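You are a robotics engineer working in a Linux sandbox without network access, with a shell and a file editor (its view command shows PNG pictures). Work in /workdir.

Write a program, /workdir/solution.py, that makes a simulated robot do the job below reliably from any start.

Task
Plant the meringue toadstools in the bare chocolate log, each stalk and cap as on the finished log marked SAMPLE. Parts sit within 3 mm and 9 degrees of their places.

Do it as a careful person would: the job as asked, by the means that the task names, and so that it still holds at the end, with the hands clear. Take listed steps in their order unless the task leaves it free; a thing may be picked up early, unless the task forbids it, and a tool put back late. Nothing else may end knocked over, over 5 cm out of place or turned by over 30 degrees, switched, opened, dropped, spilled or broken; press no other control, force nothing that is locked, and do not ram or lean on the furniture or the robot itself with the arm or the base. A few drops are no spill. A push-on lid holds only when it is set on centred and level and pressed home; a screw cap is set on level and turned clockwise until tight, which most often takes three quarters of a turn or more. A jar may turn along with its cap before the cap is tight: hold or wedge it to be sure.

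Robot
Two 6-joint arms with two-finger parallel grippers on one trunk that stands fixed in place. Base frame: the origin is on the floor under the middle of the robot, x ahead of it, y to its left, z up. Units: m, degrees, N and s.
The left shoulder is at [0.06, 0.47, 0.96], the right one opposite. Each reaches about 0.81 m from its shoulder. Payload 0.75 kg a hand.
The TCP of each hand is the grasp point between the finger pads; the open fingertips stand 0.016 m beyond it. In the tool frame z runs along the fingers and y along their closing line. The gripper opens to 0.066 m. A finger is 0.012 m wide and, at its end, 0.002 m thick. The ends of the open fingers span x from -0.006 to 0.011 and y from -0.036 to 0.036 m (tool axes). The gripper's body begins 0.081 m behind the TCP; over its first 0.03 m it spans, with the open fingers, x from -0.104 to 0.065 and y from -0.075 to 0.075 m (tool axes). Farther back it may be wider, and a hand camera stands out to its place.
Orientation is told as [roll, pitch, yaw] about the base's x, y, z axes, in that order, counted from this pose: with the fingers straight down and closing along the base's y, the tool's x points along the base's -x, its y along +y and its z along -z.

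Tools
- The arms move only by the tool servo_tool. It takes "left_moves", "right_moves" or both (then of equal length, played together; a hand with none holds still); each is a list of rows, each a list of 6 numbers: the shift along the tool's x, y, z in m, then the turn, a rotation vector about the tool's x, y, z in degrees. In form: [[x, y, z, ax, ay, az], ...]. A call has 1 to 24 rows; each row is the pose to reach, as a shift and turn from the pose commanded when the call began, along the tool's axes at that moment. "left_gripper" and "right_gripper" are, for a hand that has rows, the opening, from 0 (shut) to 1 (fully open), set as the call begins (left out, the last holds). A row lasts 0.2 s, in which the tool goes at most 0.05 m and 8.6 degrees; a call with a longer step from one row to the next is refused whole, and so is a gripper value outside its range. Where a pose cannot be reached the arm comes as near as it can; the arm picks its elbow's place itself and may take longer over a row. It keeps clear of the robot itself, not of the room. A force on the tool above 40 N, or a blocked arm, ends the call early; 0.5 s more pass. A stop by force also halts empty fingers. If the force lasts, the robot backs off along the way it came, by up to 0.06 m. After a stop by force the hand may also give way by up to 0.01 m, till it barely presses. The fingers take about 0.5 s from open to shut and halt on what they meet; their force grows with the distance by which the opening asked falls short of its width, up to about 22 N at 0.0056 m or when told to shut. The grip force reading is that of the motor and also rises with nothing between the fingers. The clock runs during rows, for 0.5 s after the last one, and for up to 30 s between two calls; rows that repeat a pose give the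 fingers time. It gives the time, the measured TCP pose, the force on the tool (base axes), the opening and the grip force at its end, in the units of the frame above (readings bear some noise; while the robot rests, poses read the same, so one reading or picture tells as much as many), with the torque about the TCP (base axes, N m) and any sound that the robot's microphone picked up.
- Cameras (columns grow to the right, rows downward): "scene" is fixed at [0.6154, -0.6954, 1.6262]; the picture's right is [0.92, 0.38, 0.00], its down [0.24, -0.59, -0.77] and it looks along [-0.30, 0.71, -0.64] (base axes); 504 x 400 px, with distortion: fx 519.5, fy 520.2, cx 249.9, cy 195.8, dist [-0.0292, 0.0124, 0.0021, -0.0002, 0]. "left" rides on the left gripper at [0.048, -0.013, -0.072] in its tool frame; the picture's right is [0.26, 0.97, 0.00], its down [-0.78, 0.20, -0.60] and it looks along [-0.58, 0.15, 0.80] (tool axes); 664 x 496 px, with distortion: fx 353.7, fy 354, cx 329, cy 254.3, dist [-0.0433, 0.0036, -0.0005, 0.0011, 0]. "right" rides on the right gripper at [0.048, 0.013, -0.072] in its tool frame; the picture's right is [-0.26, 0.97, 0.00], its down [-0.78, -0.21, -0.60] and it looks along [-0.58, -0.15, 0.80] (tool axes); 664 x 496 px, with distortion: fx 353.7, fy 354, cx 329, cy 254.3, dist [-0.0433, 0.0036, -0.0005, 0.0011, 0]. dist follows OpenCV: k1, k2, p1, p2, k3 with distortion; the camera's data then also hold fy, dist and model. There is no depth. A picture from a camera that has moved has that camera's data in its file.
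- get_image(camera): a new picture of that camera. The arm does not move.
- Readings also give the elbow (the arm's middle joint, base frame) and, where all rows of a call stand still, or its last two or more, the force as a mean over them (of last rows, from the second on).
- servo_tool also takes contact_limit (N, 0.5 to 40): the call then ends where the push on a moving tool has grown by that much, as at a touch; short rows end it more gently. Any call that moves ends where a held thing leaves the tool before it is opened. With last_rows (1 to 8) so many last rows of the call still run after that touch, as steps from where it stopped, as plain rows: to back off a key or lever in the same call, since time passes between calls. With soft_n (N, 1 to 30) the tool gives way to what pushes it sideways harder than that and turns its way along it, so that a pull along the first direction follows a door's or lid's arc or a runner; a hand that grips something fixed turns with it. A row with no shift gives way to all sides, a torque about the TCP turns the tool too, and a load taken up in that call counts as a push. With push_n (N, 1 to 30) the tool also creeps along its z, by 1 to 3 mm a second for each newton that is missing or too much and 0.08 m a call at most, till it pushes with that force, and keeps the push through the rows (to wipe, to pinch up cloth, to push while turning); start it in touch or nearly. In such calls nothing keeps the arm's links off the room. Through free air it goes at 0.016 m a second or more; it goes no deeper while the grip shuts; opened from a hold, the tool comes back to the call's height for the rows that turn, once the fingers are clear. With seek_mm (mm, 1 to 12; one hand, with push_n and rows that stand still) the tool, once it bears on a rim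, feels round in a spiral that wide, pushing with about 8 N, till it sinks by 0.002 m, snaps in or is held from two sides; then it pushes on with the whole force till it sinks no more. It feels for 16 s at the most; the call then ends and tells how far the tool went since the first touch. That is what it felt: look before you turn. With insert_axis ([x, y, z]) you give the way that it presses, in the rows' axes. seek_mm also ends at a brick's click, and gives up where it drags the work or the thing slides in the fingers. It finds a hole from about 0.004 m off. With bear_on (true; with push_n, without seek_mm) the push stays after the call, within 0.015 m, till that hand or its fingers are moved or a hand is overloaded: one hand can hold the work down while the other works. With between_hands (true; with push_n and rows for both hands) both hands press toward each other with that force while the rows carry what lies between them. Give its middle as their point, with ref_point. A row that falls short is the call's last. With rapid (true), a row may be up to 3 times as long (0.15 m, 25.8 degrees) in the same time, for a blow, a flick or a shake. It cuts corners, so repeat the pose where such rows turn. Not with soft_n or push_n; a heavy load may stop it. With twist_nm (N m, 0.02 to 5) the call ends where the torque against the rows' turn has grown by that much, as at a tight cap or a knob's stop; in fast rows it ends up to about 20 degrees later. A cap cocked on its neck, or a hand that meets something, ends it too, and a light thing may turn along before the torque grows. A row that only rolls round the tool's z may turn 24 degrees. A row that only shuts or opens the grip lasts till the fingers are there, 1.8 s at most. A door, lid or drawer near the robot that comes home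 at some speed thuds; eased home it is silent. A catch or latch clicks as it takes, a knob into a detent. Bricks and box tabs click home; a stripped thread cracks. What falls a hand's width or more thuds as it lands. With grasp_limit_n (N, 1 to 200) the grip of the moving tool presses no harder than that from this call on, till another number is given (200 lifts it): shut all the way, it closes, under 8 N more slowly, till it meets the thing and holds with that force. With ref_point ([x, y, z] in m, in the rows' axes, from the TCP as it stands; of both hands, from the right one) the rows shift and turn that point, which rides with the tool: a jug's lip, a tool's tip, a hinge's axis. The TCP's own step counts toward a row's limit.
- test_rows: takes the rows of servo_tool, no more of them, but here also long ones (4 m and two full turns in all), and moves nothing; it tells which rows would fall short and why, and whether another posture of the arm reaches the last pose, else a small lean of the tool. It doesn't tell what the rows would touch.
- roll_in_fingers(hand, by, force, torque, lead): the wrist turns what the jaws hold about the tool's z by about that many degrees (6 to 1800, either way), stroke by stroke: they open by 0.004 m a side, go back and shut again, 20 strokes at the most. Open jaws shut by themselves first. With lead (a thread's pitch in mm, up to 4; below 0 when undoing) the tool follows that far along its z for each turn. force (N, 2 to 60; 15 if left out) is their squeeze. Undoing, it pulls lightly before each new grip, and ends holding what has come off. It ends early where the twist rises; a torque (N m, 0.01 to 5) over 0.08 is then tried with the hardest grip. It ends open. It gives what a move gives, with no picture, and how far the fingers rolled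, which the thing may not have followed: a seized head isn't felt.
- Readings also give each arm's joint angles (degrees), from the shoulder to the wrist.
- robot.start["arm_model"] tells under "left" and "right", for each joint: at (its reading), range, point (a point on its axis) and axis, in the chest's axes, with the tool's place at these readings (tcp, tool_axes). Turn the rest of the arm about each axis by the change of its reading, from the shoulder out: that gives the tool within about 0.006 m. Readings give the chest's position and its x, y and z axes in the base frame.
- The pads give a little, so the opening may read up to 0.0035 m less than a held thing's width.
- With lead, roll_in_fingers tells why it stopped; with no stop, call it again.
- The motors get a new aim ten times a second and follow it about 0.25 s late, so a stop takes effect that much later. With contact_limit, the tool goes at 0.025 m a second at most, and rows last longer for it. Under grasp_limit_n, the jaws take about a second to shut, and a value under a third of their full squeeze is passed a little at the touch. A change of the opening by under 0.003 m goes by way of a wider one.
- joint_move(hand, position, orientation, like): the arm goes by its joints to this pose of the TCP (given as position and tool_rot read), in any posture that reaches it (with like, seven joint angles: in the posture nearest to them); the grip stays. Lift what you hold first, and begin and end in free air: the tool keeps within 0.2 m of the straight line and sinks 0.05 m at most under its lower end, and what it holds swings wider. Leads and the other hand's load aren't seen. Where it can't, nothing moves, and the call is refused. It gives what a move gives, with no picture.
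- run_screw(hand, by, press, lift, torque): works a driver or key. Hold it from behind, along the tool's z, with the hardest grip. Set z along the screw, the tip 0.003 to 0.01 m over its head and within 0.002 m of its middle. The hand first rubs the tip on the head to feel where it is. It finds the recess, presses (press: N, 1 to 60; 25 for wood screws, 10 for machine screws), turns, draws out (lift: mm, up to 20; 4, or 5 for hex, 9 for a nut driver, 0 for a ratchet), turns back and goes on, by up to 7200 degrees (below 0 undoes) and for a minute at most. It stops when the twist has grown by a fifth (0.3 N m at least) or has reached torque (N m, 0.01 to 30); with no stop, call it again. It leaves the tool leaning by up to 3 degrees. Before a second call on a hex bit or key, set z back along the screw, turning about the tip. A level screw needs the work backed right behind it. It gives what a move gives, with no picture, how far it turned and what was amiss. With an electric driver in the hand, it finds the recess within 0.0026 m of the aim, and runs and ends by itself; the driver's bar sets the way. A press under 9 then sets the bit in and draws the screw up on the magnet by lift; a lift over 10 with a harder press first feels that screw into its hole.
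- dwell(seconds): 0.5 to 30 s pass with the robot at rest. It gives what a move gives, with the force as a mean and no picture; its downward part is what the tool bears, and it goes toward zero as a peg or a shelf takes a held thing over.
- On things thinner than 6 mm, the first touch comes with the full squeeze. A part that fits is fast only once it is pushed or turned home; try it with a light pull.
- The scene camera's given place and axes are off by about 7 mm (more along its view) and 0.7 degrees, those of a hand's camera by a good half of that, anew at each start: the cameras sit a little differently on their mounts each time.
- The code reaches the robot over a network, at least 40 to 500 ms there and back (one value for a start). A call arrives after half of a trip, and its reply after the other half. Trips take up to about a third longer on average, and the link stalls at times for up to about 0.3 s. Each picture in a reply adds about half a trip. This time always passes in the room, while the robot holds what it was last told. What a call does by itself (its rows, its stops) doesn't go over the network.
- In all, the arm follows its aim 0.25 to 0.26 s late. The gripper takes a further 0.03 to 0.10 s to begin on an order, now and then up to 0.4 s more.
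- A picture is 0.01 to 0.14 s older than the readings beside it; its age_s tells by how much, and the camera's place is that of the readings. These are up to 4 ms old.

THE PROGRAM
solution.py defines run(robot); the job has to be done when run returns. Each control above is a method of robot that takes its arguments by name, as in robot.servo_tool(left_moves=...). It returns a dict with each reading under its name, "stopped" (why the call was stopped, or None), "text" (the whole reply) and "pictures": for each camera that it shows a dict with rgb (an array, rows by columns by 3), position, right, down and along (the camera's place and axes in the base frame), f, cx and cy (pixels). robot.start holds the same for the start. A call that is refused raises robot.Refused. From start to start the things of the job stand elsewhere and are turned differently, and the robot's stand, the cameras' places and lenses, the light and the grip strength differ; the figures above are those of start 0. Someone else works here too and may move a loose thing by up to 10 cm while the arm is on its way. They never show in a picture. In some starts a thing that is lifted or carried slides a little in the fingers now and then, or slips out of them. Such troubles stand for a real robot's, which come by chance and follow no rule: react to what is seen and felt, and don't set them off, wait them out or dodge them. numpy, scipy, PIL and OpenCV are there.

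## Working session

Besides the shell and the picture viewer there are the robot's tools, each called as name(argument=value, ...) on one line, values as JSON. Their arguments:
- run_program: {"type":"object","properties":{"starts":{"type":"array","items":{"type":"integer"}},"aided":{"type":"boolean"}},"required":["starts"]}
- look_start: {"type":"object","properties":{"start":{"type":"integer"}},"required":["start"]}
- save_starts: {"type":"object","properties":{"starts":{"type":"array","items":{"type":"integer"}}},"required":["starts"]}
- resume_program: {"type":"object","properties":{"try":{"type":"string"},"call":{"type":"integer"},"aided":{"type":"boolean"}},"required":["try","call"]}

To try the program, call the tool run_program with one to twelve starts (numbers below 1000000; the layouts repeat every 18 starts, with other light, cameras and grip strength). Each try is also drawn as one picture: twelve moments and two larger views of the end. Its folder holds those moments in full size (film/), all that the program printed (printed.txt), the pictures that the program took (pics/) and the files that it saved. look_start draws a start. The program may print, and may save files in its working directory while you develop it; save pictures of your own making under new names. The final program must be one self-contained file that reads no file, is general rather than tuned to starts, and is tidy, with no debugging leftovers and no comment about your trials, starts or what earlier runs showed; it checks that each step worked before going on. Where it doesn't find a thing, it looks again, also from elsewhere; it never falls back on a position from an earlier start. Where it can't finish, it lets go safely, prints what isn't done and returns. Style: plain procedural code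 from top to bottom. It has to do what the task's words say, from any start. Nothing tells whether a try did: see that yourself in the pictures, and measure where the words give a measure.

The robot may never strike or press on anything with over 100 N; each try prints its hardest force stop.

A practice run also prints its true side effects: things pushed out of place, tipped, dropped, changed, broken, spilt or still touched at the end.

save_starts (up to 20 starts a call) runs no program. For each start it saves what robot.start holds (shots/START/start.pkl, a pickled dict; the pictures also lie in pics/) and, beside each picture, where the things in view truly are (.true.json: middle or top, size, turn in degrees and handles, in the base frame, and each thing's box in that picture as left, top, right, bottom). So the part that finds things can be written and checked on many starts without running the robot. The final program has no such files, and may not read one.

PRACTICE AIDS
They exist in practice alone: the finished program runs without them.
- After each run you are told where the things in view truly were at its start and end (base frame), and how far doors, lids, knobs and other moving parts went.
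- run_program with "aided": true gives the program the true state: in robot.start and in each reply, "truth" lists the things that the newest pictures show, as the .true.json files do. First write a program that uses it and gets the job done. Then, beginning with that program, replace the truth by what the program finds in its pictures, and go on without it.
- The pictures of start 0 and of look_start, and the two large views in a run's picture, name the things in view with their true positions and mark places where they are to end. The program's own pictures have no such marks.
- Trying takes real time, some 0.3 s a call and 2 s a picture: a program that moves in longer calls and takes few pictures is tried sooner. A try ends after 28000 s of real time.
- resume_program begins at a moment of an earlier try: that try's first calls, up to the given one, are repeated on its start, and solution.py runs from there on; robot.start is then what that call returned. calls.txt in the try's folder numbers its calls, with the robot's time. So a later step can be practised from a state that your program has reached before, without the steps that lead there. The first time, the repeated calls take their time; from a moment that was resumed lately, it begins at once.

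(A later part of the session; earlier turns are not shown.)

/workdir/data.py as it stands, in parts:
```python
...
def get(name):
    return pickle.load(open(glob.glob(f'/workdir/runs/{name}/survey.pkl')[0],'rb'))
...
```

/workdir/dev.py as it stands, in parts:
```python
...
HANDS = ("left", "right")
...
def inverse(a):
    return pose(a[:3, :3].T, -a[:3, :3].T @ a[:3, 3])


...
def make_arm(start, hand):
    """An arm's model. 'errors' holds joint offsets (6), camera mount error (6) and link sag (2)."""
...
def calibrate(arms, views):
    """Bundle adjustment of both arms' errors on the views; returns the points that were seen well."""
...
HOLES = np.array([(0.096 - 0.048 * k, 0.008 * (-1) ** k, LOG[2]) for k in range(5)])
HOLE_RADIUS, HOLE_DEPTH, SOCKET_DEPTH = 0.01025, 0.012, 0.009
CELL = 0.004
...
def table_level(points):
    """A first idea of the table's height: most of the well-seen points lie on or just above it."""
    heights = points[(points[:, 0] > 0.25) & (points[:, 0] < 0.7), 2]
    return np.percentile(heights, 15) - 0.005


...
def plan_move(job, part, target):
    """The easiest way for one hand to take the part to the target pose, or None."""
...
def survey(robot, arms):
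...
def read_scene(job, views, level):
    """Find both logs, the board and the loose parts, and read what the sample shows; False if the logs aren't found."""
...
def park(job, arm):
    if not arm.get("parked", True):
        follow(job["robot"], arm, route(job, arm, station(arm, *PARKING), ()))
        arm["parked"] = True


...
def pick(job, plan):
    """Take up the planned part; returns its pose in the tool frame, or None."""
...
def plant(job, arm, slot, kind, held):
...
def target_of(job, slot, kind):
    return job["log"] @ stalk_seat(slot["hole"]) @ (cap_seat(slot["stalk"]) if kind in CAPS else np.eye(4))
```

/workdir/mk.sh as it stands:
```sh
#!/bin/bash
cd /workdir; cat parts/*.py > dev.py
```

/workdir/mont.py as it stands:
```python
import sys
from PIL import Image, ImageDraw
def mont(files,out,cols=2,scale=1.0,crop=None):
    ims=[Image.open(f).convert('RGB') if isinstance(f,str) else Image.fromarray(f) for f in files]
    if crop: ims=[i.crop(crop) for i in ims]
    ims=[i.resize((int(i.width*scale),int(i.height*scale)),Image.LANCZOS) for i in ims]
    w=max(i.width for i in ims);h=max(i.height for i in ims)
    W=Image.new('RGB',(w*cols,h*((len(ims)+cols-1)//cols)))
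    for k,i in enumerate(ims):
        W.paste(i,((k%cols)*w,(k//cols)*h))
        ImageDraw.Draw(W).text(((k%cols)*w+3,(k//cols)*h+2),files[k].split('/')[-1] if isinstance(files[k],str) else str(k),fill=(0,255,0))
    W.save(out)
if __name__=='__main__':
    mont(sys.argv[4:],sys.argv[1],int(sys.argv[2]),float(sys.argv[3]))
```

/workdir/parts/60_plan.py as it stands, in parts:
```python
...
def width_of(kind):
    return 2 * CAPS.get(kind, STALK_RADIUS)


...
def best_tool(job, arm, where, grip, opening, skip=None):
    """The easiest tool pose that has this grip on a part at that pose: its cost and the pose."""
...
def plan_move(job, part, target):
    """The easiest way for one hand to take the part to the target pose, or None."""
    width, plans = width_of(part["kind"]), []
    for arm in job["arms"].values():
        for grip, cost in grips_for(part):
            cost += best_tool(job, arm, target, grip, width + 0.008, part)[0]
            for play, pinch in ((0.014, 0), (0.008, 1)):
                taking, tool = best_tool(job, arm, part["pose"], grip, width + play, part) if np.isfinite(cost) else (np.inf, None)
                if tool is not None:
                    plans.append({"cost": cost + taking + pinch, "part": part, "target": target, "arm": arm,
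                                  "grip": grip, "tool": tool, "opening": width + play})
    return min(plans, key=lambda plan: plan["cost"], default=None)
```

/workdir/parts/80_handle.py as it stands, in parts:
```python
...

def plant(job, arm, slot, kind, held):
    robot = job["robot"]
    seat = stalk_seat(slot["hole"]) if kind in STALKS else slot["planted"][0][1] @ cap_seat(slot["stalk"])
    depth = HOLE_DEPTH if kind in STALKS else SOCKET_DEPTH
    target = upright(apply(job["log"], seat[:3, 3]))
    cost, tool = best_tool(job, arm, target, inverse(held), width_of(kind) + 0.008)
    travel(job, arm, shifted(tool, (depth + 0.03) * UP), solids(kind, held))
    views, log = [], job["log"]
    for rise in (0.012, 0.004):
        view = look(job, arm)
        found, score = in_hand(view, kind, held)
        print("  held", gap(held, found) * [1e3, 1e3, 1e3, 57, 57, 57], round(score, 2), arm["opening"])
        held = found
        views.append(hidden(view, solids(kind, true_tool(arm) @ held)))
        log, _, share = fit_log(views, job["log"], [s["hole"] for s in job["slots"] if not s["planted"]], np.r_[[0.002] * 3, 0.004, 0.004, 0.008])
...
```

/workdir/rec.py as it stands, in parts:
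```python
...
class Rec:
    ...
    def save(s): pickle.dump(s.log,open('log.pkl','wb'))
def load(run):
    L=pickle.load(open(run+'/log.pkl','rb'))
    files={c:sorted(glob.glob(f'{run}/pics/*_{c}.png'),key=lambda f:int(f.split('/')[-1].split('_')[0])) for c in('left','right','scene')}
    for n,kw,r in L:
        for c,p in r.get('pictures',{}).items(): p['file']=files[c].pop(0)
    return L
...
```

```bash
cd /workdir; cat truths.txt | head -90; ls runs start0 start0/pics; cat start0/pics/000_scene.true.json 2>/dev/null | head -60
```

```text
== 0 [0.3163, 0.2735, 1.1226] [0.3007, -0.47, 1.1585] [0.0001, -0.0001, 0.96] [ 0.6154 -0.6954  1.6262]
   marble meringue board            [0.331, 0.074, 0.904] [0.36, 0.125, 0.008] -86.0 0 True 
   brown food colour bottle         [0.596, -0.463, 0.932] [0.025, 0.025, 0.064] -90.0 0 False 
   red toadstool cap                [0.372, 0.222, 0.917] [0.044, 0.043, 0.019] -54.0 0 True 
   yellow toadstool cap             [0.343, -0.181, 0.909] [0.036, 0.035, 0.019] 54.0 0 True 
   brown toadstool cap              [0.617, 0.106, 0.909] [0.04, 0.039, 0.019] -134.0 0 True 
   red toadstool cap                [0.285, 0.078, 0.917] [0.044, 0.043, 0.019] -123.0 0 True 
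   yellow toadstool cap             [0.293, 0.219, 0.917] [0.036, 0.035, 0.019] 70.0 0 True 
   brown food colour cap            [0.596, -0.463, 0.965] [0.019, 0.019, 0.026] -90.0 0 False 
   squirrel lid                     [0.688, -0.344, 1.018] [0.167, 0.142, 0.12] -90.0 0 True 
   bare chocolate log               [0.49, 0.11, 0.918] [0.28, 0.11, 0.036] -90.0 0 True 
   finished toadstool log           [0.5, 0.44, 0.941] [0.28, 0.11, 0.083] -90.0 0 True 
   tall toadstool stalk             [0.442, -0.139, 0.925] [0.018, 0.018, 0.05] 86.0 0 True 
   short toadstool stalk            [0.397, 0.3, 0.918] [0.018, 0.018, 0.036] -73.0 0 True 
   tall toadstool stalk             [0.314, 0.023, 0.933] [0.018, 0.018, 0.05] -62.0 0 True 
   short toadstool stalk            [0.458, -0.084, 0.918] [0.018, 0.018, 0.036] 35.0 0 True 
   tall toadstool stalk             [0.435, -0.048, 0.908] [0.018, 0.018, 0.05] 98.0 94 True 
== 1 [0.2642, 0.1209, 1.1207] [0.2737, -0.095, 1.1206] [-0.0002, -0.0002, 0.9599] [ 0.8973 -0.4305  2.0237]
   marble meringue board            [0.335, -0.01, 0.904] [0.36, 0.125, 0.008] -90.0 0 True 
   red toadstool cap                [0.513, -0.225, 0.909] [0.044, 0.043, 0.019] 160.0 0 True 
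   yellow toadstool cap             [0.358, -0.031, 0.917] [0.036, 0.035, 0.019] -162.0 0 True 
   brown toadstool cap              [0.364, 0.071, 0.917] [0.04, 0.039, 0.019] 76.0 0 True 
   red toadstool cap                [0.295, 0.307, 0.909] [0.044, 0.043, 0.019] 129.0 0 True 
   yellow toadstool cap             [0.396, 0.213, 0.909] [0.036, 0.035, 0.019] 160.0 0 True 
   bare chocolate log               [0.49, 0.01, 0.918] [0.28, 0.11, 0.036] -90.0 0 True 
   finished toadstool log           [0.5, 0.34, 0.941] [0.28, 0.11, 0.083] -90.0 0 True 
   tall toadstool stalk             [0.321, -0.232, 0.925] [0.018, 0.018, 0.05] 131.0 0 True 
   short toadstool stalk            [0.246, -0.006, 0.918] [0.018, 0.018, 0.036] -119.0 0 True 
   tall toadstool stalk             [0.33, 0.235, 0.925] [0.018, 0.018, 0.05] 153.0 0 True 
   short toadstool stalk            [0.588, 0.012, 0.918] [0.018, 0.018, 0.036] -37.0 0 True 
   tall toadstool stalk             [0.3, -0.102, 0.933] [0.018, 0.018, 0.05] 158.0 0 True 
== 2 [0.3458, 0.3046, 1.1219] [0.3006, -0.47, 1.158] [0.0001, -0.0001, 0.9602] [ 0.8973 -0.0716  1.839 ]
   marble meringue board            [0.385, 0.09, 0.904] [0.36, 0.125, 0.008] -90.0 0 True 
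   brown food colour bottle         [0.646, -0.463, 0.932] [0.025, 0.025, 0.064] -90.0 0 True 
   red toadstool cap                [0.326, 0.094, 0.917] [0.044, 0.043, 0.019] -105.0 0 True 
   yellow toadstool cap             [0.429, 0.111, 0.917] [0.036, 0.035, 0.019] 160.0 0 True 
   brown toadstool cap              [0.411, 0.405, 0.909] [0.04, 0.039, 0.019] -11.0 0 True 
   red toadstool cap                [0.443, 0.254, 0.917] [0.044, 0.043, 0.019] -23.0 0 True 
   yellow toadstool cap             [0.325, -0.033, 0.917] [0.036, 0.035, 0.019] 143.0 0 True 
   brown food colour cap            [0.646, -0.463, 0.965] [0.019, 0.019, 0.026] -90.0 0 True 
   bare chocolate log               [0.54, 0.11, 0.918] [0.28, 0.11, 0.036] -90.0 0 True 
   finished toadstool log           [0.55, 0.44, 0.941] [0.28, 0.11, 0.083] -90.0 0 True 
   tall toadstool stalk             [0.352, -0.126, 0.908] [0.018, 0.018, 0.05] -176.0 94 True 
   short toadstool stalk            [0.434, 0.191, 0.926] [0.018, 0.018, 0.036] 38.0 0 True 
   tall toadstool stalk             [0.63, 0.122, 0.925] [0.018, 0.018, 0.05] 99.0 0 True 
   short toadstool stalk            [0.43, 0.055, 0.926] [0.018, 0.018, 0.036] 157.0 0 True 
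   tall toadstool stalk             [0.397, -0.127, 0.908] [0.018, 0.018, 0.05] -5.0 94 True 
== 3 [0.2637, 0.1212, 1.1215] [0.2703, -0.1052, 1.1437] [0.0001, 0.0001, 0.96] [1.0428 0.0774 1.5273]
   marble meringue board            [0.335, 0.09, 0.904] [0.36, 0.125, 0.008] -90.0 0 True 
   red toadstool cap                [0.313, -0.02, 0.917] [0.044, 0.043, 0.019] -47.0 0 True 
   yellow toadstool cap             [0.285, -0.165, 0.909] [0.036, 0.035, 0.019] -13.0 0 True 
   brown toadstool cap              [0.281, 0.17, 0.917] [0.04, 0.039, 0.019] -124.0 0 True 
   red toadstool cap                [0.443, 0.157, 0.909] [0.044, 0.043, 0.019] 132.0 0 True 
   yellow toadstool cap             [0.435, -0.02, 0.909] [0.036, 0.035, 0.019] 98.0 0 True 
   bare chocolate log               [0.578, 0.098, 0.918] [0.28, 0.11, 0.036] 75.0 0 True 
   finished toadstool log           [0.5, 0.44, 0.941] [0.28, 0.11, 0.083] -90.0 0 True 
   tall toadstool stalk             [0.475, -0.161, 0.925] [0.018, 0.018, 0.05] -126.0 0 True 
   short toadstool stalk            [0.277, 0.071, 0.926] [0.018, 0.018, 0.036] -152.0 0 True 
   tall toadstool stalk             [0.394, 0.319, 0.925] [0.018, 0.018, 0.05] 82.0 0 True 
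   short toadstool stalk            [0.446, 0.091, 0.918] [0.018, 0.018, 0.036] -159.0 0 True 
   tall toadstool stalk             [0.355, 0.352, 0.925] [0.018, 0.018, 0.05] 157.0 0 True 
== 4 [0.2766, 0.0873, 1.1215] [0.3084, -0.1743, 1.1222] [-0.0, 0.0001, 0.96] [0.736  0.2841 1.7595]
   marble meringue board            [0.342, -0.044, 0.904] [0.36, 0.125, 0.008] -90.0 0 True 
   red toadstool cap                [0.354, -0.02, 0.917] [0.044, 0.043, 0.019] -180.0 0 True 
   yellow toadstool cap             [0.374, -0.211, 0.917] [0.036, 0.035, 0.019] 103.0 0 True 
   brown toadstool cap              [0.346, -0.147, 0.917] [0.04, 0.039, 0.019] -9.0 0 True 
   red toadstool cap                [0.396, 0.135, 0.917] [0.044, 0.043, 0.019] 107.0 0 True 
   yellow toadstool cap             [0.264, -0.124, 0.913] [0.036, 0.035, 0.019] -81.0 16 True 
   bare chocolate log               [0.558, -0.094, 0.918] [0.28, 0.11, 0.036] -61.0 0 True 
   finished toadstool log           [0.5, 0.29, 0.941] [0.28, 0.11, 0.083] -90.0 0 True 
   tall toadstool stalk             [0.347, 0.211, 0.925] [0.018, 0.018, 0.05] 113.0 0 True 
   short toadstool stalk            [0.432, -0.02, 0.909] [0.018, 0.018, 0.036] -94.0 90 True 
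   tall toadstool stalk             [0.302, 0.228, 0.925] [0.018, 0.018, 0.05] 83.0 0 True 
   short toadstool stalk            [0.431, 0.039, 0.909] [0.018, 0.018, 0.036] 90.0 90 True 
   tall toadstool stalk             [0.35, -0.31, 0.925] [0.018, 0.018, 0.05] -70.0 0 True 
== 5 [0.2728, 0.1003, 1.1201] [0.2803, -0.0769, 1.1207] [0.0001, -0.0, 0.96] [0.979  0.1849 1.6025]
   marble meringue board            [0.385, -0.06, 0.904] [0.36, 0.125, 0.008] -90.0 0 True 
   red toadstool cap                [0.375, 0.033, 0.917] [0.044, 0.043, 0.019] -175.0 0 True 
   yellow toadstool cap             [0.312, 0.008, 0.914] [0.036, 0.035, 0.019] -173.0 20 True 
   brown toadstool cap              [0.425, 0.184, 0.909] [0.04, 0.039, 0.019] 110.0 0 True 
   red toadstool cap                [0.419, 0.266, 0.909] [0.044, 0.043, 0.019] -104.0 0 True 
   yellow toadstool cap             [0.506, -0.291, 0.909] [0.036, 0.035, 0.019] -120.0 0 True 
   bare chocolate log               [0.531, -0.045, 0.918] [0.28, 0.11, 0.036] -85.0 0 True 
   finished toadstool log           [0.55, 0.29, 0.941] [0.28, 0.11, 0.083] -90.0 0 True 
   tall toadstool stalk             [0.328, -0.086, 0.933] [0.018, 0.018, 0.05] 20.0 0 True 
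   short toadstool stalk            [0.395, 0.15, 0.908] [0.018, 0.018, 0.036] 13.0 102 True 
   tall toadstool stalk             [0.309, -0.035, 0.925] [0.018, 0.018, 0.05] -21.0 0 True 
   short toadstool stalk            [0.388, -0.271, 0.918] [0.018, 0.018, 0.036] 153.0 0 True 
   tall toadstool stalk             [0.312, -0.138, 0.925] [0.018, 0.018, 0.05] -73.0 0 True 
== 6 [0.2896, 0.2055, 1.1219] [0.2776, -0.085, 1.1208] [0.0001, -0.0, 0.9601] [0.9964 0.2554 1.4958]
runs:
002_start3
003_start0
004_start0
005_start0
006_start1
007_start1
008_start0
009_start10
009_start2
009_start3
009_start4
009_start5
009_start8

start0:
pics

start0/pics:
000_left.json
000_left.png
000_right.json
000_right.png
000_scene.json
000_scene.png
```

View /workdir/start0/pics/000_scene.png

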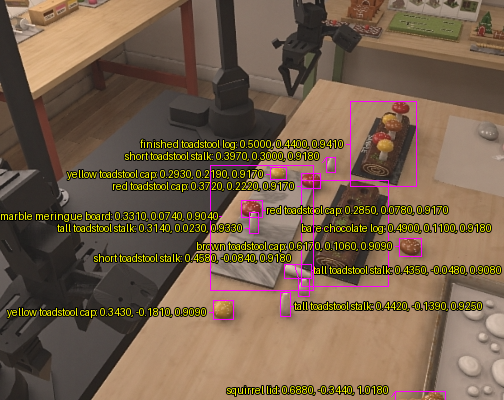

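```bash
cd /workdir; ./mk.sh; cat > solution.py <<'EOF'
import sys; sys.path.insert(0,'/workdir')
from dev import *
import rec,pickle,time
np.set_printoptions(precision=1,suppress=True,linewidth=200)
def run(robot):
    robot=rec.Rec(robot)
    try: go(robot)
    finally: robot.save()
def go(robot):
    arms={h:make_arm(robot.start,h) for h in HANDS}
    views=survey(robot,arms); pts=calibrate(arms,views)
    job={"robot":None,"arms":arms}
    print(read_scene(job,views,table_level(pts)))
    pickle.dump(job,open('job.pkl','wb')); print('calls',len(robot.log))
    job['robot']=robot
    for group in ('short','tall','cshort','ctall'):
        wanted=[(s,s['stalk'] if group[0]!='c' else s['cap']) for s in job['slots'] if group.endswith(s['stalk'])]
        while wanted:
            plans=[(plan_move(job,p,target_of(job,s,k)),s,k,p) for s,k in wanted for p in job['parts'] if p['kind']==k]
            ok=[x for x in plans if x[0]]
            if not ok: print('no plan'); return
            pl,s,k,p=min(ok,key=lambda x:x[0]['cost']); print('%s%d %s %.1f t%.0f o%.0f call %d'%(k,s['hole'],pl['arm']['hand'][0],pl['cost'],np.degrees(np.arctan2(pl['grip'][0,2],-pl['grip'][2,2])),pl['opening']*1000,len(robot.log)))
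            held=pick(job,pl)
            if held is None: return
            plant(job,pl['arm'],s,k,held)
            wanted=[w for w in wanted if w[0] is not s]
    for a in arms.values(): park(job,a)
EOF
```

```text
(no output)
```

run_program(starts=[1], aided=true)

```text
start 1: the program ran to its end; ended at 218 s after 78 calls; force stops 0; side effects: brown colour/cap is still touched; picture: runs/010_start1/film.png
truly, at the start (base frame, m): bare chocolate log middle [0.49, 0.01, 0.918], turned -90.0 degrees; tall toadstool stalk middle [0.321, -0.232, 0.925], turned 131.0 degrees; red toadstool cap middle [0.513, -0.225, 0.909], turned 160.0 degrees; short toadstool stalk middle [0.246, -0.006, 0.918], turned -119.0 degrees; yellow toadstool cap middle [0.358, -0.031, 0.917], turned -162.0 degrees; tall toadstool stalk middle [0.33, 0.235, 0.925], turned 153.0 degrees; brown toadstool cap middle [0.364, 0.071, 0.917], turned 76.0 degrees; short toadstool stalk middle [0.588, 0.012, 0.918], turned -37.0 degrees; red toadstool cap middle [0.295, 0.307, 0.909], turned 129.0 degrees; tall toadstool stalk middle [0.3, -0.102, 0.933], turned 158.0 degrees; yellow toadstool cap middle [0.396, 0.213, 0.909], turned 160.0 degrees; marble meringue board middle [0.335, -0.01, 0.904], turned -90.0 degrees; finished toadstool log middle [0.5, 0.34, 0.941], turned -90.0 degrees
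truly, at the end (base frame, m): bare chocolate log middle [0.49, 0.01, 0.918], turned -90.0 degrees; tall toadstool stalk middle [0.321, -0.232, 0.925], turned 131.0 degrees; red toadstool cap middle [0.513, -0.225, 0.909], turned 160.0 degrees; short toadstool stalk middle [0.482, 0.058, 0.94], turned -96.0 degrees; yellow toadstool cap middle [0.358, -0.031, 0.917], turned -162.0 degrees; tall toadstool stalk middle [0.33, 0.235, 0.925], turned 153.0 degrees; brown toadstool cap middle [0.364, 0.071, 0.917], turned 76.0 degrees; short toadstool stalk middle [0.588, 0.012, 0.918], turned -37.0 degrees; red toadstool cap middle [0.295, 0.307, 0.909], turned 129.0 degrees; tall toadstool stalk middle [0.3, -0.102, 0.933], turned 158.0 degrees; yellow toadstool cap middle [0.396, 0.213, 0.909], turned 160.0 degrees; brown food colour cap middle [0.59, -0.555, 0.966], turned -90.0 degrees; brown food colour bottle middle [0.593, -0.559, 0.933], turned -90.0 degrees; squirrel lid middle [0.688, -0.444, 1.018], turned -90.0 degrees; walnut-shaped bowl middle [0.688, -0.442, 0.932], turned -90.0 degrees; unpainted meringue mushroom cap middle [0.76, -0.335, 0.91], turned -99.0 degrees
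calibration: 88% of 6580 sightings fit, views off the model by 0.3 mm
sample: yellow cap on tall stalk (0.91), red cap on short stalk (0.89), brown cap on tall stalk (0.84), yellow cap on short stalk (0.86), red cap on tall stalk (0.90)
True
calls 44
short3 l 0.1 t25 o32 call 44
  seen short [ 0.5  0.2 -0.  -0.8 -0.1 -0. ] 1.58
  seen short [ 0.2 -0.4 -1.   0.3  0.4 -0.1] 1.58
  at grip [ 0.4  0.2 -0.1 -0.3 -0.1 -0. ]
  width 0.0156
  held [-2.3  0.2 -0.1 -0.5 -1.7  0.2] 0.91 0.0156
  held [ 0.6  0.   2.1 -0.3 -2.   0.1] 1.24 0.014
  log [ 0.7 -0.9  0.5] 0.92
  held [-0.1 -0.   0.4  0.   0.2 -0.1] 1.28 0.014
  log [ 0.6 -0.9  0.4] 0.93
  above [ -0.1   0.1 -15.7  -0.2  -0.3  -0.2] [ 3.7 -3.4 -2.4]
  mouth [ -0.6   0.6 -11.7   0.3   0.3   0.1] [ 9.5 -9.9  2.2]
  down [-0.5  0.  -4.2  0.2  0.3 -0. ] [ 1.  -1.4  4.5]
  held [-0.8  0.2  0.5 -0.6 -0.8  0.2] 0.76 0.014
  left [-1.7  2.2  0.8 -0.1 -0.1  0.2] 1.57
short1 r 2.2 t45 o32 call 73
  seen short [ 0.2 -7.2 -0.1  0.  -0.  -0.1] 0.21
```

View /workdir/runs/010_start1/film.png

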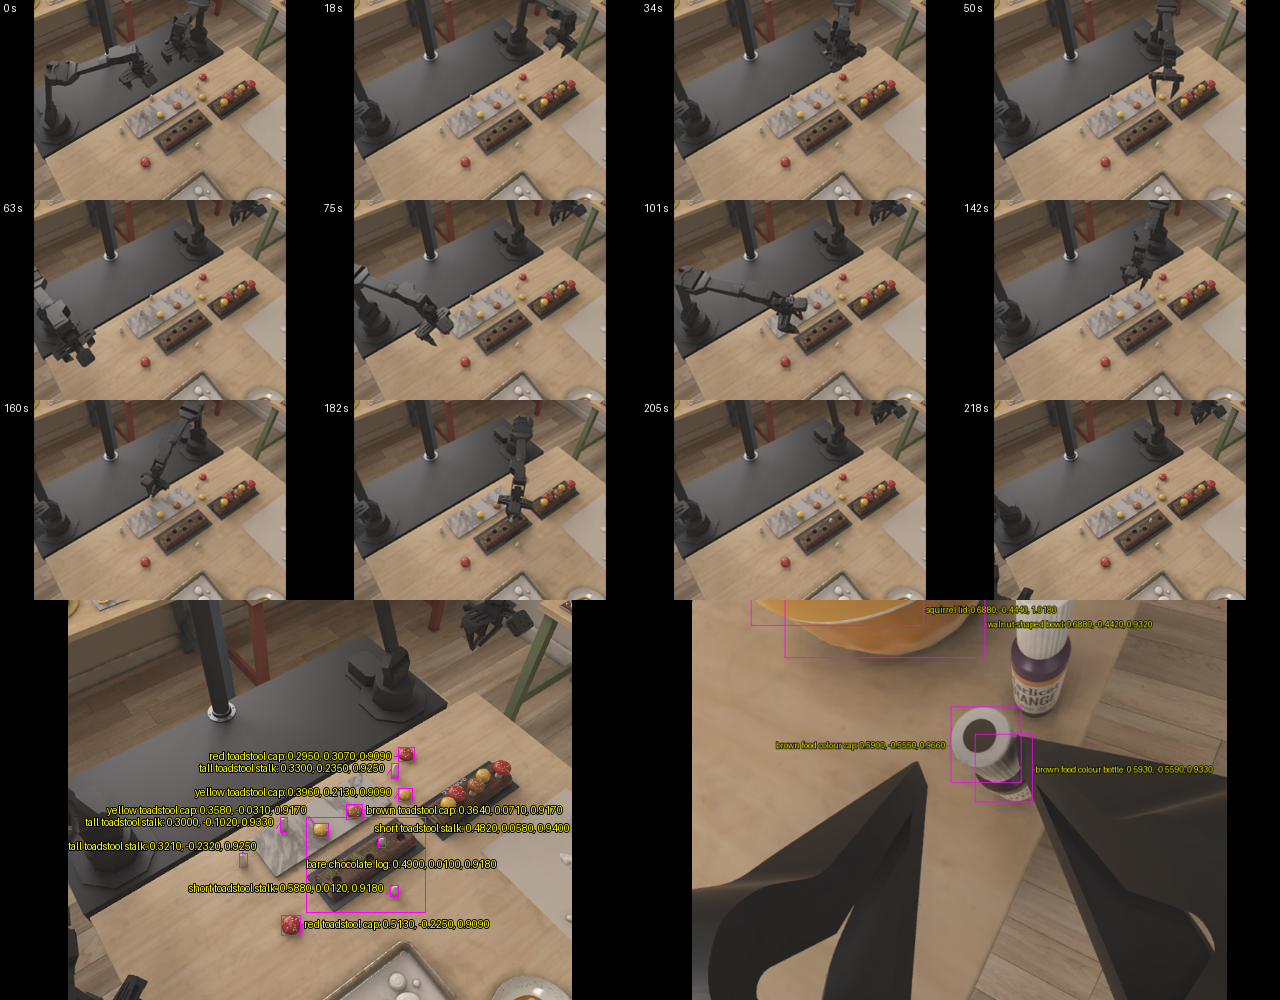

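```bash
cd /workdir/runs/010_start1; ls . pics film; cut -c1-150 calls.txt | tail -40
```

```text
.:
calls.txt
film
film.png
job.pkl
log.pkl
pics
printed.txt
solution.py

film:
00_0s.png
01_18s.png
02_34s.png
03_50s.png
04_63s.png
05_75s.png
06_101s.png
07_142s.png
08_160s.png
09_182s.png
10_205s.png
11_218s.png

pics:
000_left.json
000_left.png
000_right.json
000_right.png
000_scene.json
000_scene.png
004_left.json
004_left.png
006_left.json
006_left.png
009_left.json
009_left.png
012_left.json
012_left.png
014_left.json
014_left.png
017_left.json
017_left.png
019_left.json
019_left.png
022_left.json
022_left.png
024_left.json
024_left.png
027_left.json
027_left.png
031_right.json
031_right.png
034_right.json
034_right.png
037_right.json
037_right.png
040_right.json
040_right.png
042_right.json
042_right.png
045_right.json
045_right.png
047_right.json
047_right.png
050_right.json
050_right.png
052_right.json
052_right.png
055_right.json
055_right.png
062_left.json
062_left.png
065_left.json
065_left.png
072_left.json
072_left.png
074_left.json
074_left.png
077_left.json
077_left.png
088_left.json
088_left.png
092_left.json
092_left.png
100_right.json
100_right.png
39 96.5 s servo_tool
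40 96.8 s get_image
41 100.5 s servo_tool
42 100.8 s get_image
43 106.4 s servo_tool
44 142.0 s servo_tool
45 144.9 s servo_tool
46 146.9 s servo_tool
47 147.3 s get_image
48 150.8 s servo_tool
49 151.2 s get_image
50 153.7 s servo_tool
51 155.3 s servo_tool
52 158.2 s servo_tool
53 160.0 s servo_tool
54 162.7 s servo_tool
55 163.0 s get_image
56 168.2 s servo_tool
57 168.6 s get_image
58 171.0 s servo_tool
59 171.3 s get_image
60 173.5 s servo_tool
61 175.1 s servo_tool
62 176.7 s servo_tool
63 178.4 s servo_tool
64 180.0 s servo_tool
65 181.6 s servo_tool
66 183.3 s servo_tool
67 185.4 s servo_tool
68 187.8 s servo_tool
69 188.2 s get_image
70 190.4 s servo_tool
71 193.6 s servo_tool
72 193.9 s get_image
73 202.6 s servo_tool
74 204.6 s servo_tool
75 210.4 s servo_tool
76 215.2 s servo_tool
77 217.2 s servo_tool
78 217.5 s get_image
```

```bash
cd /workdir; python mont.py v/m.png 3 0.75 runs/010_start1/pics/0{62,65,72,74,77,88,92}_left.png; python - <<'EOF'
from data import *; import rec
L=rec.load('runs/010_start1')
for i,(n,kw,r) in enumerate(L):
    if i>=44 and i<73:
        t=[o for o in r.get('truth') or [] if 'short' in o['name']]
        print(i,n,r.get('left_position'),r.get('left_grip_width'),r.get('left_finger_force'),r.get('left_contact_force'),[(o['centre'],o.get('tilt')) for o in t][:2], (r.get('text','').split('sound')[1][:50] if 'sound' in r.get('text','') else ''))
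print(L[68][2]['text'])
print([o for o in L[72][2]['truth'] if 'short' in o['name'] or 'bare' in o['name']])
job=pickle.load(open('runs/010_start1/job.pkl','rb'))
for p in job['parts']: print(p['kind'],p['pose'][:3,3]*1000,p['score'])
EOF
```

```text
44 servo_tool [0.3214, 0.0737, 1.0244] 0.066 0.1 [-3.6, 6.2, -2.6] [([0.246, -0.006, 0.918], 0), ([0.588, 0.012, 0.918], 0)] 
45 servo_tool [0.2407, -0.0068, 0.9914] 0.066 0.0 [-1.7, 4.9, -0.1] [([0.246, -0.006, 0.918], 0), ([0.588, 0.012, 0.918], 0)] 
46 servo_tool [0.2405, -0.0076, 0.9917] 0.0319 0.0 [-1.7, 4.8, 0.1] [([0.246, -0.006, 0.918], 0), ([0.588, 0.012, 0.918], 0)] 
47 get_image None None None None [([0.246, -0.006, 0.918], 0), ([0.588, 0.012, 0.918], 0)] 
48 servo_tool [0.2399, -0.0069, 0.951] 0.0319 0.0 [-1.1, 1.1, 2.0] [([0.246, -0.006, 0.918], 0), ([0.588, 0.012, 0.918], 0)] 
49 get_image None None None None [([0.246, -0.006, 0.918], 0), ([0.588, 0.012, 0.918], 0)] 
50 servo_tool [0.2443, -0.0062, 0.9349] 0.0319 0.1 [0.0, -2.0, 3.1] [([0.246, -0.006, 0.918], 0), ([0.588, 0.012, 0.918], 0)] 
51 servo_tool [0.2443, -0.0057, 0.9295] 0.0319 0.0 [0.0, 1.5, 1.8] [([0.246, -0.006, 0.918], 0), ([0.588, 0.012, 0.918], 0)] 
52 servo_tool [0.2443, -0.0051, 0.9281] 0.0156 10.0 [-1.0, 0.6, 3.8] [([0.246, -0.006, 0.918], 0), ([0.588, 0.012, 0.918], 0)] 
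53 servo_tool [0.2444, -0.0052, 0.9281] 0.0156 9.5 [-0.5, 1.5, 3.6] [([0.246, -0.006, 0.918], 0), ([0.588, 0.012, 0.918], 0)] 
54 servo_tool [0.2452, -0.0053, 0.9554] 0.0156 9.8 [-1.3, 0.2, -4.4] [([0.247, -0.006, 0.945], 1), ([0.588, 0.012, 0.918], 0)] 
55 get_image None None None None [([0.247, -0.006, 0.945], 1), ([0.588, 0.012, 0.918], 0)] 
56 servo_tool [0.4806, 0.0576, 0.9941] 0.014 9.2 [-8.8, 9.3, -3.2] [([0.483, 0.057, 0.98], 2), ([0.588, 0.012, 0.918], 0)] 
57 get_image None None None None [([0.483, 0.057, 0.98], 2), ([0.588, 0.012, 0.918], 0)] 
58 servo_tool [0.4829, 0.0591, 0.9813] 0.014 9.8 [-10.1, 9.5, -4.3] [([0.484, 0.059, 0.967], 4), ([0.588, 0.012, 0.918], 0)] 
59 get_image None None None None [([0.484, 0.059, 0.967], 4), ([0.588, 0.012, 0.918], 0)] 
60 servo_tool [0.481, 0.0579, 0.9727] 0.014 9.3 [11.2, -10.3, 2.2] [([0.483, 0.058, 0.958], 4), ([0.588, 0.012, 0.918], 0)] 
61 servo_tool [0.4811, 0.0585, 0.9671] 0.014 9.6 [-6.4, 6.6, -2.2] [([0.482, 0.058, 0.952], 4), ([0.588, 0.012, 0.918], 0)] 
62 servo_tool [0.4821, 0.0571, 0.9708] 0.014 10.0 [-0.1, 1.7, -5.0] [([0.484, 0.057, 0.956], 3), ([0.588, 0.012, 0.918], 0)] 
63 servo_tool [0.4813, 0.0575, 0.9723] 0.014 9.6 [-1.1, 0.9, -4.3] [([0.483, 0.058, 0.958], 3), ([0.588, 0.012, 0.918], 0)] 
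64 servo_tool [0.4814, 0.0578, 0.9688] 0.014 10.0 [-9.5, 9.4, -3.1] [([0.483, 0.058, 0.954], 4), ([0.588, 0.012, 0.918], 0)] 
65 servo_tool [0.4818, 0.0571, 0.9707] 0.014 9.8 [7.6, -7.7, 0.1] [([0.483, 0.057, 0.956], 4), ([0.588, 0.012, 0.918], 0)] 
66 servo_tool [0.4815, 0.0574, 0.9713] 0.014 9.8 [3.7, -3.4, -2.4] [([0.483, 0.058, 0.957], 4), ([0.588, 0.012, 0.918], 0)] 
67 servo_tool [0.4819, 0.0568, 0.9673] 0.014 9.4 [9.5, -9.9, 2.2] [([0.484, 0.057, 0.953], 3), ([0.588, 0.012, 0.918], 0)] 
68 servo_tool [0.4817, 0.0574, 0.9598] 0.014 9.6 [1.0, -1.4, 4.5] [([0.483, 0.057, 0.945], 3), ([0.588, 0.012, 0.918], 0)] 
69 get_image None None None None [([0.483, 0.057, 0.945], 3), ([0.588, 0.012, 0.918], 0)] 
70 servo_tool [0.4815, 0.0575, 0.9572] 0.0263 0.1 [-1.4, 1.6, 1.7] [([0.482, 0.058, 0.94], 0), ([0.588, 0.012, 0.918], 0)] 
71 servo_tool [0.4825, 0.0571, 0.996] 0.0263 0.0 [-10.4, 9.4, -5.2] [([0.482, 0.058, 0.94], 0), ([0.588, 0.012, 0.918], 0)] 
72 get_image None None None None [([0.482, 0.058, 0.94], 0), ([0.588, 0.012, 0.918], 0)] 
t: 187.8
left_position: [0.4817, 0.0574, 0.9598]
left_tool_rot: [2.1, -20.5, -50.3]
left_contact_force: [1.0, -1.4, 4.5]
left_mean force: [1.17, -0.98, 4.1]
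left_ft_torque: [0.11, 0.17, 0.03]
left_grip_width: 0.014
left_finger_force: 9.6
left_joint angles: [44.4, 35.0, 0.0, 59.8, 0.0, 64.7, -5.6]
left_elbow: [0.2194, 0.3162, 1.1709]
right_position: [0.2647, -0.5236, 1.1689]
right_tool_rot: [0.5, -0.3, 0.0]
right_contact_force: [0.5, -0.4, -0.1]
right_mean force: [0.47, -0.1, 0.15]
right_ft_torque: [-0.01, 0.02, 0.01]
right_grip_width: 0.0661
right_finger_force: 0.1
right_joint angles: [-15.1, -24.0, 0.0, 92.4, 0.6, 111.5, -15.0]
right_elbow: [-0.0061, -0.4544, 1.2583]
left joints allow a turn about the tool's z of: [170.0, -180.0]
chest position: [-0.0002, -0.0002, 0.9599]
chest axes: [[1.0, 0.0, 0.0], [0.0, 1.0, 0.0], [0.0, 0.0, 1.0]]
[{'name': 'bare chocolate log', 'centre': [0.49, 0.01, 0.918], 'size': [0.28, 0.11, 0.036], 'yaw': -90.0, 'tilt': 0, 'foot_top_z': [0.9, 0.936]}, {'name': 'short toadstool stalk', 'centre': [0.482, 0.058, 0.94], 'size': [0.018, 0.018, 0.036], 'yaw': -96.0, 'tilt': 0, 'foot_top_z': [0.922, 0.958]}, {'name': 'short toadstool stalk', 'centre': [0.588, 0.012, 0.918], 'size': [0.018, 0.018, 0.036], 'yaw': -37.0, 'tilt': 0, 'foot_top_z': [0.9, 0.936]}]
short [586.92  10.51 904.89] 1.8074364230052862
short [245.53  -6.41 903.73] 1.5798057878656508
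tall [329.48 233.47 904.58] 1.4718723875007487
tall [ 319.69 -232.46  902.55] 1.5961521827246892
short [ 595.9  -555.1   919.24] 1.34233349774565
tall [ 299.14 -101.64  912.13] 1.4491683720743054
yellow [394.58 211.8  904.91] 1.8155471791669169
yellow [356.86 -31.38 911.57] 1.8355748881585896
brown [363.18  70.02 912.07] 1.6131383537862642
red [ 510.73 -225.91  903.24] 1.8328131393529474
red [294.21 305.15 904.78] 1.813507910815809
```

View /workdir/v/m.png

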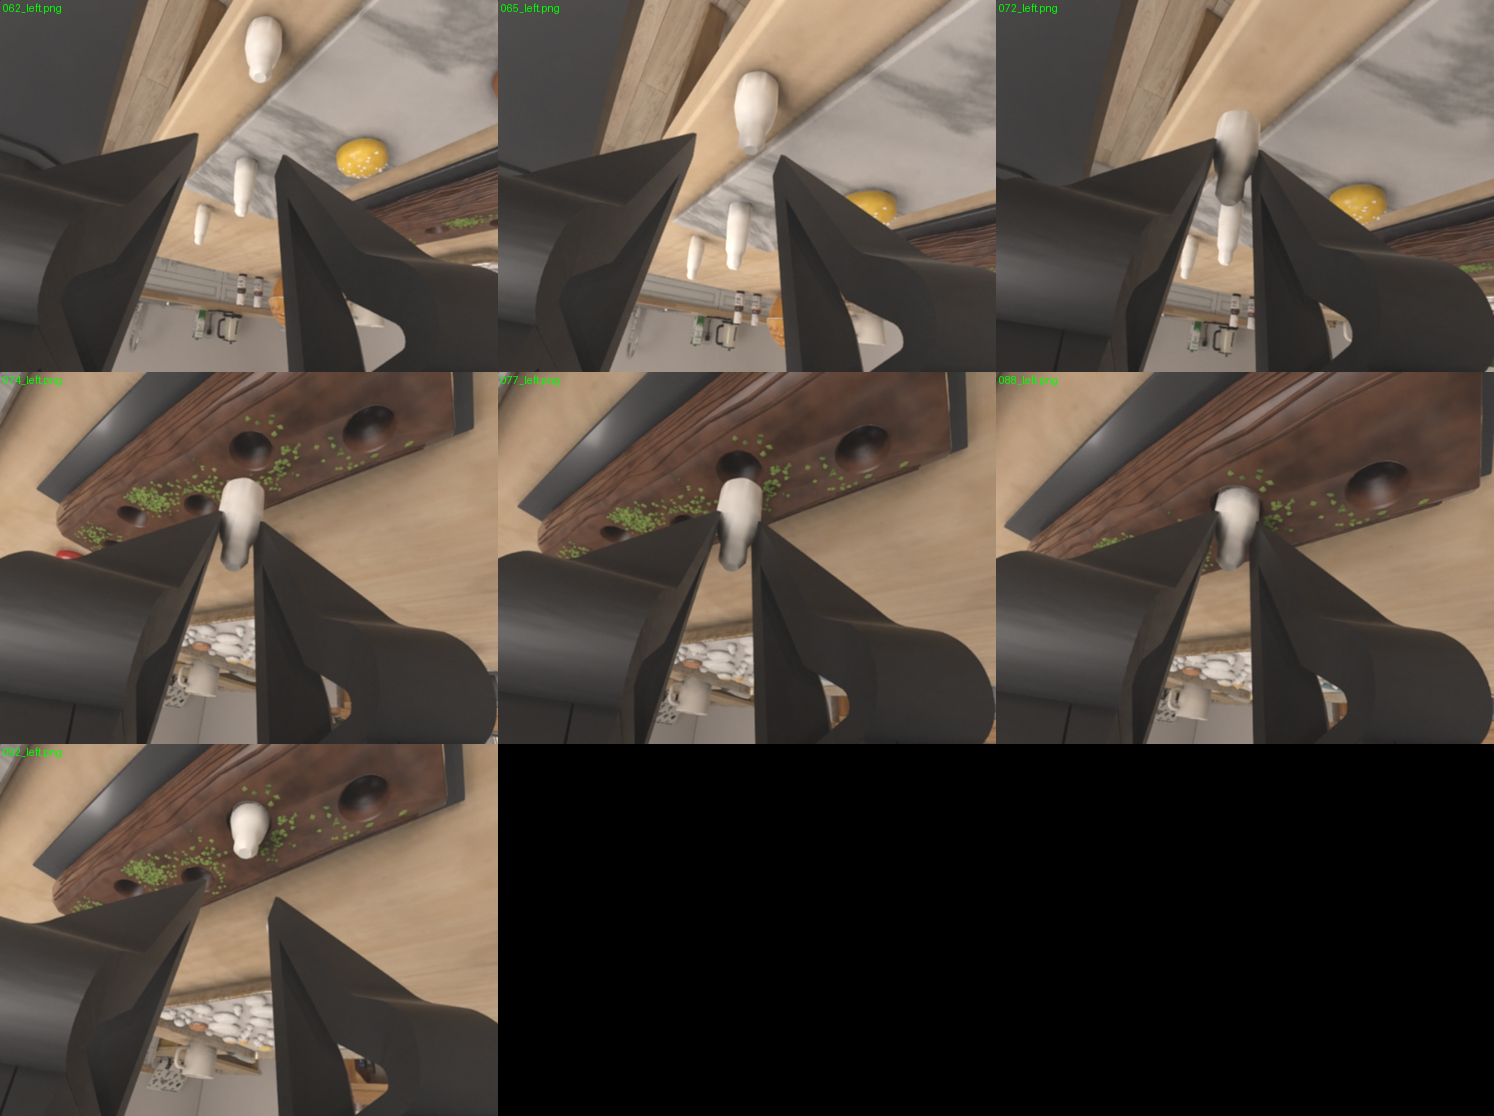

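```bash
cd /workdir; sed -i 's/HOLE_RADIUS, HOLE_DEPTH, SOCKET_DEPTH = 0.01025, 0.012, 0.009/HOLE_RADIUS, HOLE_DEPTH, SOCKET_DEPTH = 0.01025, 0.013, 0.008/' parts/50_logs.py; ./mk.sh
cat > solution.py <<'EOF'
import sys; sys.path.insert(0,'/workdir')
from dev import *
import rec,pickle,time
np.set_printoptions(precision=1,suppress=True,linewidth=200)
def run(robot):
    robot=rec.Rec(robot)
    try: go(robot)
    finally: robot.save()
def go(robot):
    job=pickle.load(open('/workdir/runs/010_start1/job.pkl','rb')); arms=job['arms']
    job['parts']=[p for p in job['parts'] if p['score']>1.4]
    job['robot']=robot
    for group in ('short','tall','cshort','ctall'):
        wanted=[(s,s['stalk'] if group[0]!='c' else s['cap']) for s in job['slots'] if group.endswith(s['stalk'])]
        while wanted:
            plans=[(plan_move(job,p,target_of(job,s,k)),s,k,p) for s,k in wanted for p in job['parts'] if p['kind']==k]
            ok=[x for x in plans if x[0]]
            if not ok: print('no plan'); return
            pl,s,k,p=min(ok,key=lambda x:x[0]['cost']); print('%s%d %s %.1f t%.0f o%.0f call %d'%(k,s['hole'],pl['arm']['hand'][0],pl['cost'],np.degrees(np.arctan2(pl['grip'][0,2],-pl['grip'][2,2])),pl['opening']*1000,len(robot.log)))
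            held=pick(job,pl)
            if held is None: return
            plant(job,pl['arm'],s,k,held)
            wanted=[w for w in wanted if w[0] is not s]
    for a in arms.values(): park(job,a)
EOF
```

```text
(no output)
```

resume_program(try="010_start1", call=43, aided=true)

```text
start 1: the program crashed; ended at 208 s after 51 calls; force stops 0; side effects: log stalk is still touched; picture: runs/011_start1/film.png
truly, at the start (base frame, m): bare chocolate log middle [0.49, 0.01, 0.918], turned -90.0 degrees; tall toadstool stalk middle [0.321, -0.232, 0.925], turned 131.0 degrees; red toadstool cap middle [0.513, -0.225, 0.909], turned 160.0 degrees; short toadstool stalk middle [0.246, -0.006, 0.918], turned -119.0 degrees; yellow toadstool cap middle [0.358, -0.031, 0.917], turned -162.0 degrees; tall toadstool stalk middle [0.33, 0.235, 0.925], turned 153.0 degrees; brown toadstool cap middle [0.364, 0.071, 0.917], turned 76.0 degrees; short toadstool stalk middle [0.588, 0.012, 0.918], turned -37.0 degrees; red toadstool cap middle [0.295, 0.307, 0.909], turned 129.0 degrees; tall toadstool stalk middle [0.3, -0.102, 0.933], turned 158.0 degrees; yellow toadstool cap middle [0.396, 0.213, 0.909], turned 160.0 degrees; marble meringue board middle [0.335, -0.01, 0.904], turned -90.0 degrees; finished toadstool log middle [0.5, 0.34, 0.941], turned -90.0 degrees
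truly, at the end (base frame, m): bare chocolate log middle [0.49, 0.01, 0.918], turned -90.0 degrees; tall toadstool stalk middle [0.321, -0.232, 0.925], turned 131.0 degrees; red toadstool cap middle [0.513, -0.225, 0.909], turned 160.0 degrees; yellow toadstool cap middle [0.358, -0.031, 0.917], turned -162.0 degrees; tall toadstool stalk middle [0.33, 0.235, 0.925], turned 153.0 degrees; brown toadstool cap middle [0.364, 0.071, 0.917], turned 76.0 degrees; short toadstool stalk middle [0.589, 0.011, 0.946], turned -38.0 degrees; red toadstool cap middle [0.295, 0.307, 0.909], turned 129.0 degrees; tall toadstool stalk middle [0.3, -0.102, 0.933], turned 158.0 degrees; yellow toadstool cap middle [0.396, 0.213, 0.909], turned 160.0 degrees; unpainted meringue mushroom cap middle [0.747, -0.116, 0.91], turned -92.0 degrees; unpainted meringue drop middle [0.773, -0.085, 0.909], turned -81.0 degrees; unpainted meringue mushroom cap middle [0.793, -0.128, 0.911], turned -86.0 degrees; marble meringue board middle [0.335, -0.01, 0.904], turned -90.0 degrees; unpainted meringue mushroom cap middle [0.751, -0.23, 0.91], turned -84.0 degrees; unpainted meringue mushroom cap middle [0.878, -0.101, 0.91], turned -88.0 degrees
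short3 l 0.1 t25 o32 call 1
  seen short [ 0.4  0.  -0.  -0.8 -0.2 -0. ] 1.58
  seen short [ 0.5 -0.4 -1.2 -0.2  0.3 -0.1] 1.61
  at grip [-0.3  0.2 -0.3 -0.1 -0.1 -0. ]
  width 0.0152
  held [-0.5  0.5  0.8 -1.5 -1.   0.4] 0.97 0.0152
  held [ 0.3 -0.1  1.5  0.1 -0.5 -0.3] 1.54 0.0143
  log [ 0.5 -0.7  0. ] 0.96
  held [-0.1 -0.   0.7 -0.   0.8 -0.3] 1.51 0.0143
  log [ 0.5 -0.7  0. ] 0.94
  above [ -0.2  -0.  -16.4  -0.2   0.1   0. ] [ 9.3 -8.   1.1]
  mouth [ 0.5  0.3 -8.6 -0.1 -0.1  0. ] [ 1.1 -1.8  3.3]
  down [-0.5  0.7  0.2  0.1  0.1  0. ] [-3.3  2.5  2.5]
  held [-0.8 -0.2  0.5  0.2 -0.5 -0.1] 0.68 0.0142
  left [-1.4  0.6  1.3  0.1  0.   0.4] 1.54
short1 l 5.8 t40 o32 call 34
  seen short [ 1.2 -0.7 -0.4 -0.8  0.6 -0.1] 1.45
  seen short [ 0.1 -0.1 -0.1 -0.1  0.1 -0.2] 1.57
  at grip [-0.1  0.5  2.5 -0.3  0.3 -0.1]
  width 0.0157
  held [-1.   0.6  0.3 -0.3 -0.1  0.5] 1.07 0.0157
Traceback (most recent call last):
  File "solution.py", line 7, in run
    try: go(robot)
         ~~^^^^^^^
  File "solution.py", line 22, in go
    plant(job,pl['arm'],s,k,held)
    ~~~~~^^^^^^^^^^^^^^^^^^^^^^^^
  File "/workdir/dev.py", line 1213, in plant
    travel(job, arm, shifted(tool, (depth + 0.03) * UP), solids(kind, held))
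                     ~~~~~~~^^^^^^^^^^^^^^^^^^^^^^^^^^^
  File "/workdir/dev.py", line 52, in shifted
    return pose(a[:3, :3], a[:3, 3] + shift)
                ~^^^^^^^^
TypeError: 'NoneType' object is not subscriptable
```

```bash
cd /workdir; python - <<'EOF'
import re
s=open('parts/60_plan.py').read()
s=s.replace('''            cost += best_tool(job, arm, target, grip, width + 0.008, part)[0]
''','''            giving, end = best_tool(job, arm, target, grip, width + 0.008, part)
            cost += giving
''').replace('"grip": grip, "tool": tool,','"grip": grip, "tool": tool, "end": end,')
open('parts/60_plan.py','w').write(s)
s=open('parts/80_handle.py').read()
s=s.replace('def plant(job, arm, slot, kind, held):','def plant(job, arm, slot, kind, held, tool):').replace('''    cost, tool = best_tool(job, arm, target, inverse(held), width_of(kind) + 0.008)
''','')
open('parts/80_handle.py','w').write(s)
s=open('solution.py').read()
s=s.replace("plant(job,pl['arm'],s,k,held)","plant(job,pl['arm'],s,k,held,pl['end'])")
open('solution.py','w').write(s)
EOF
./mk.sh
```

```text
(no output)
```

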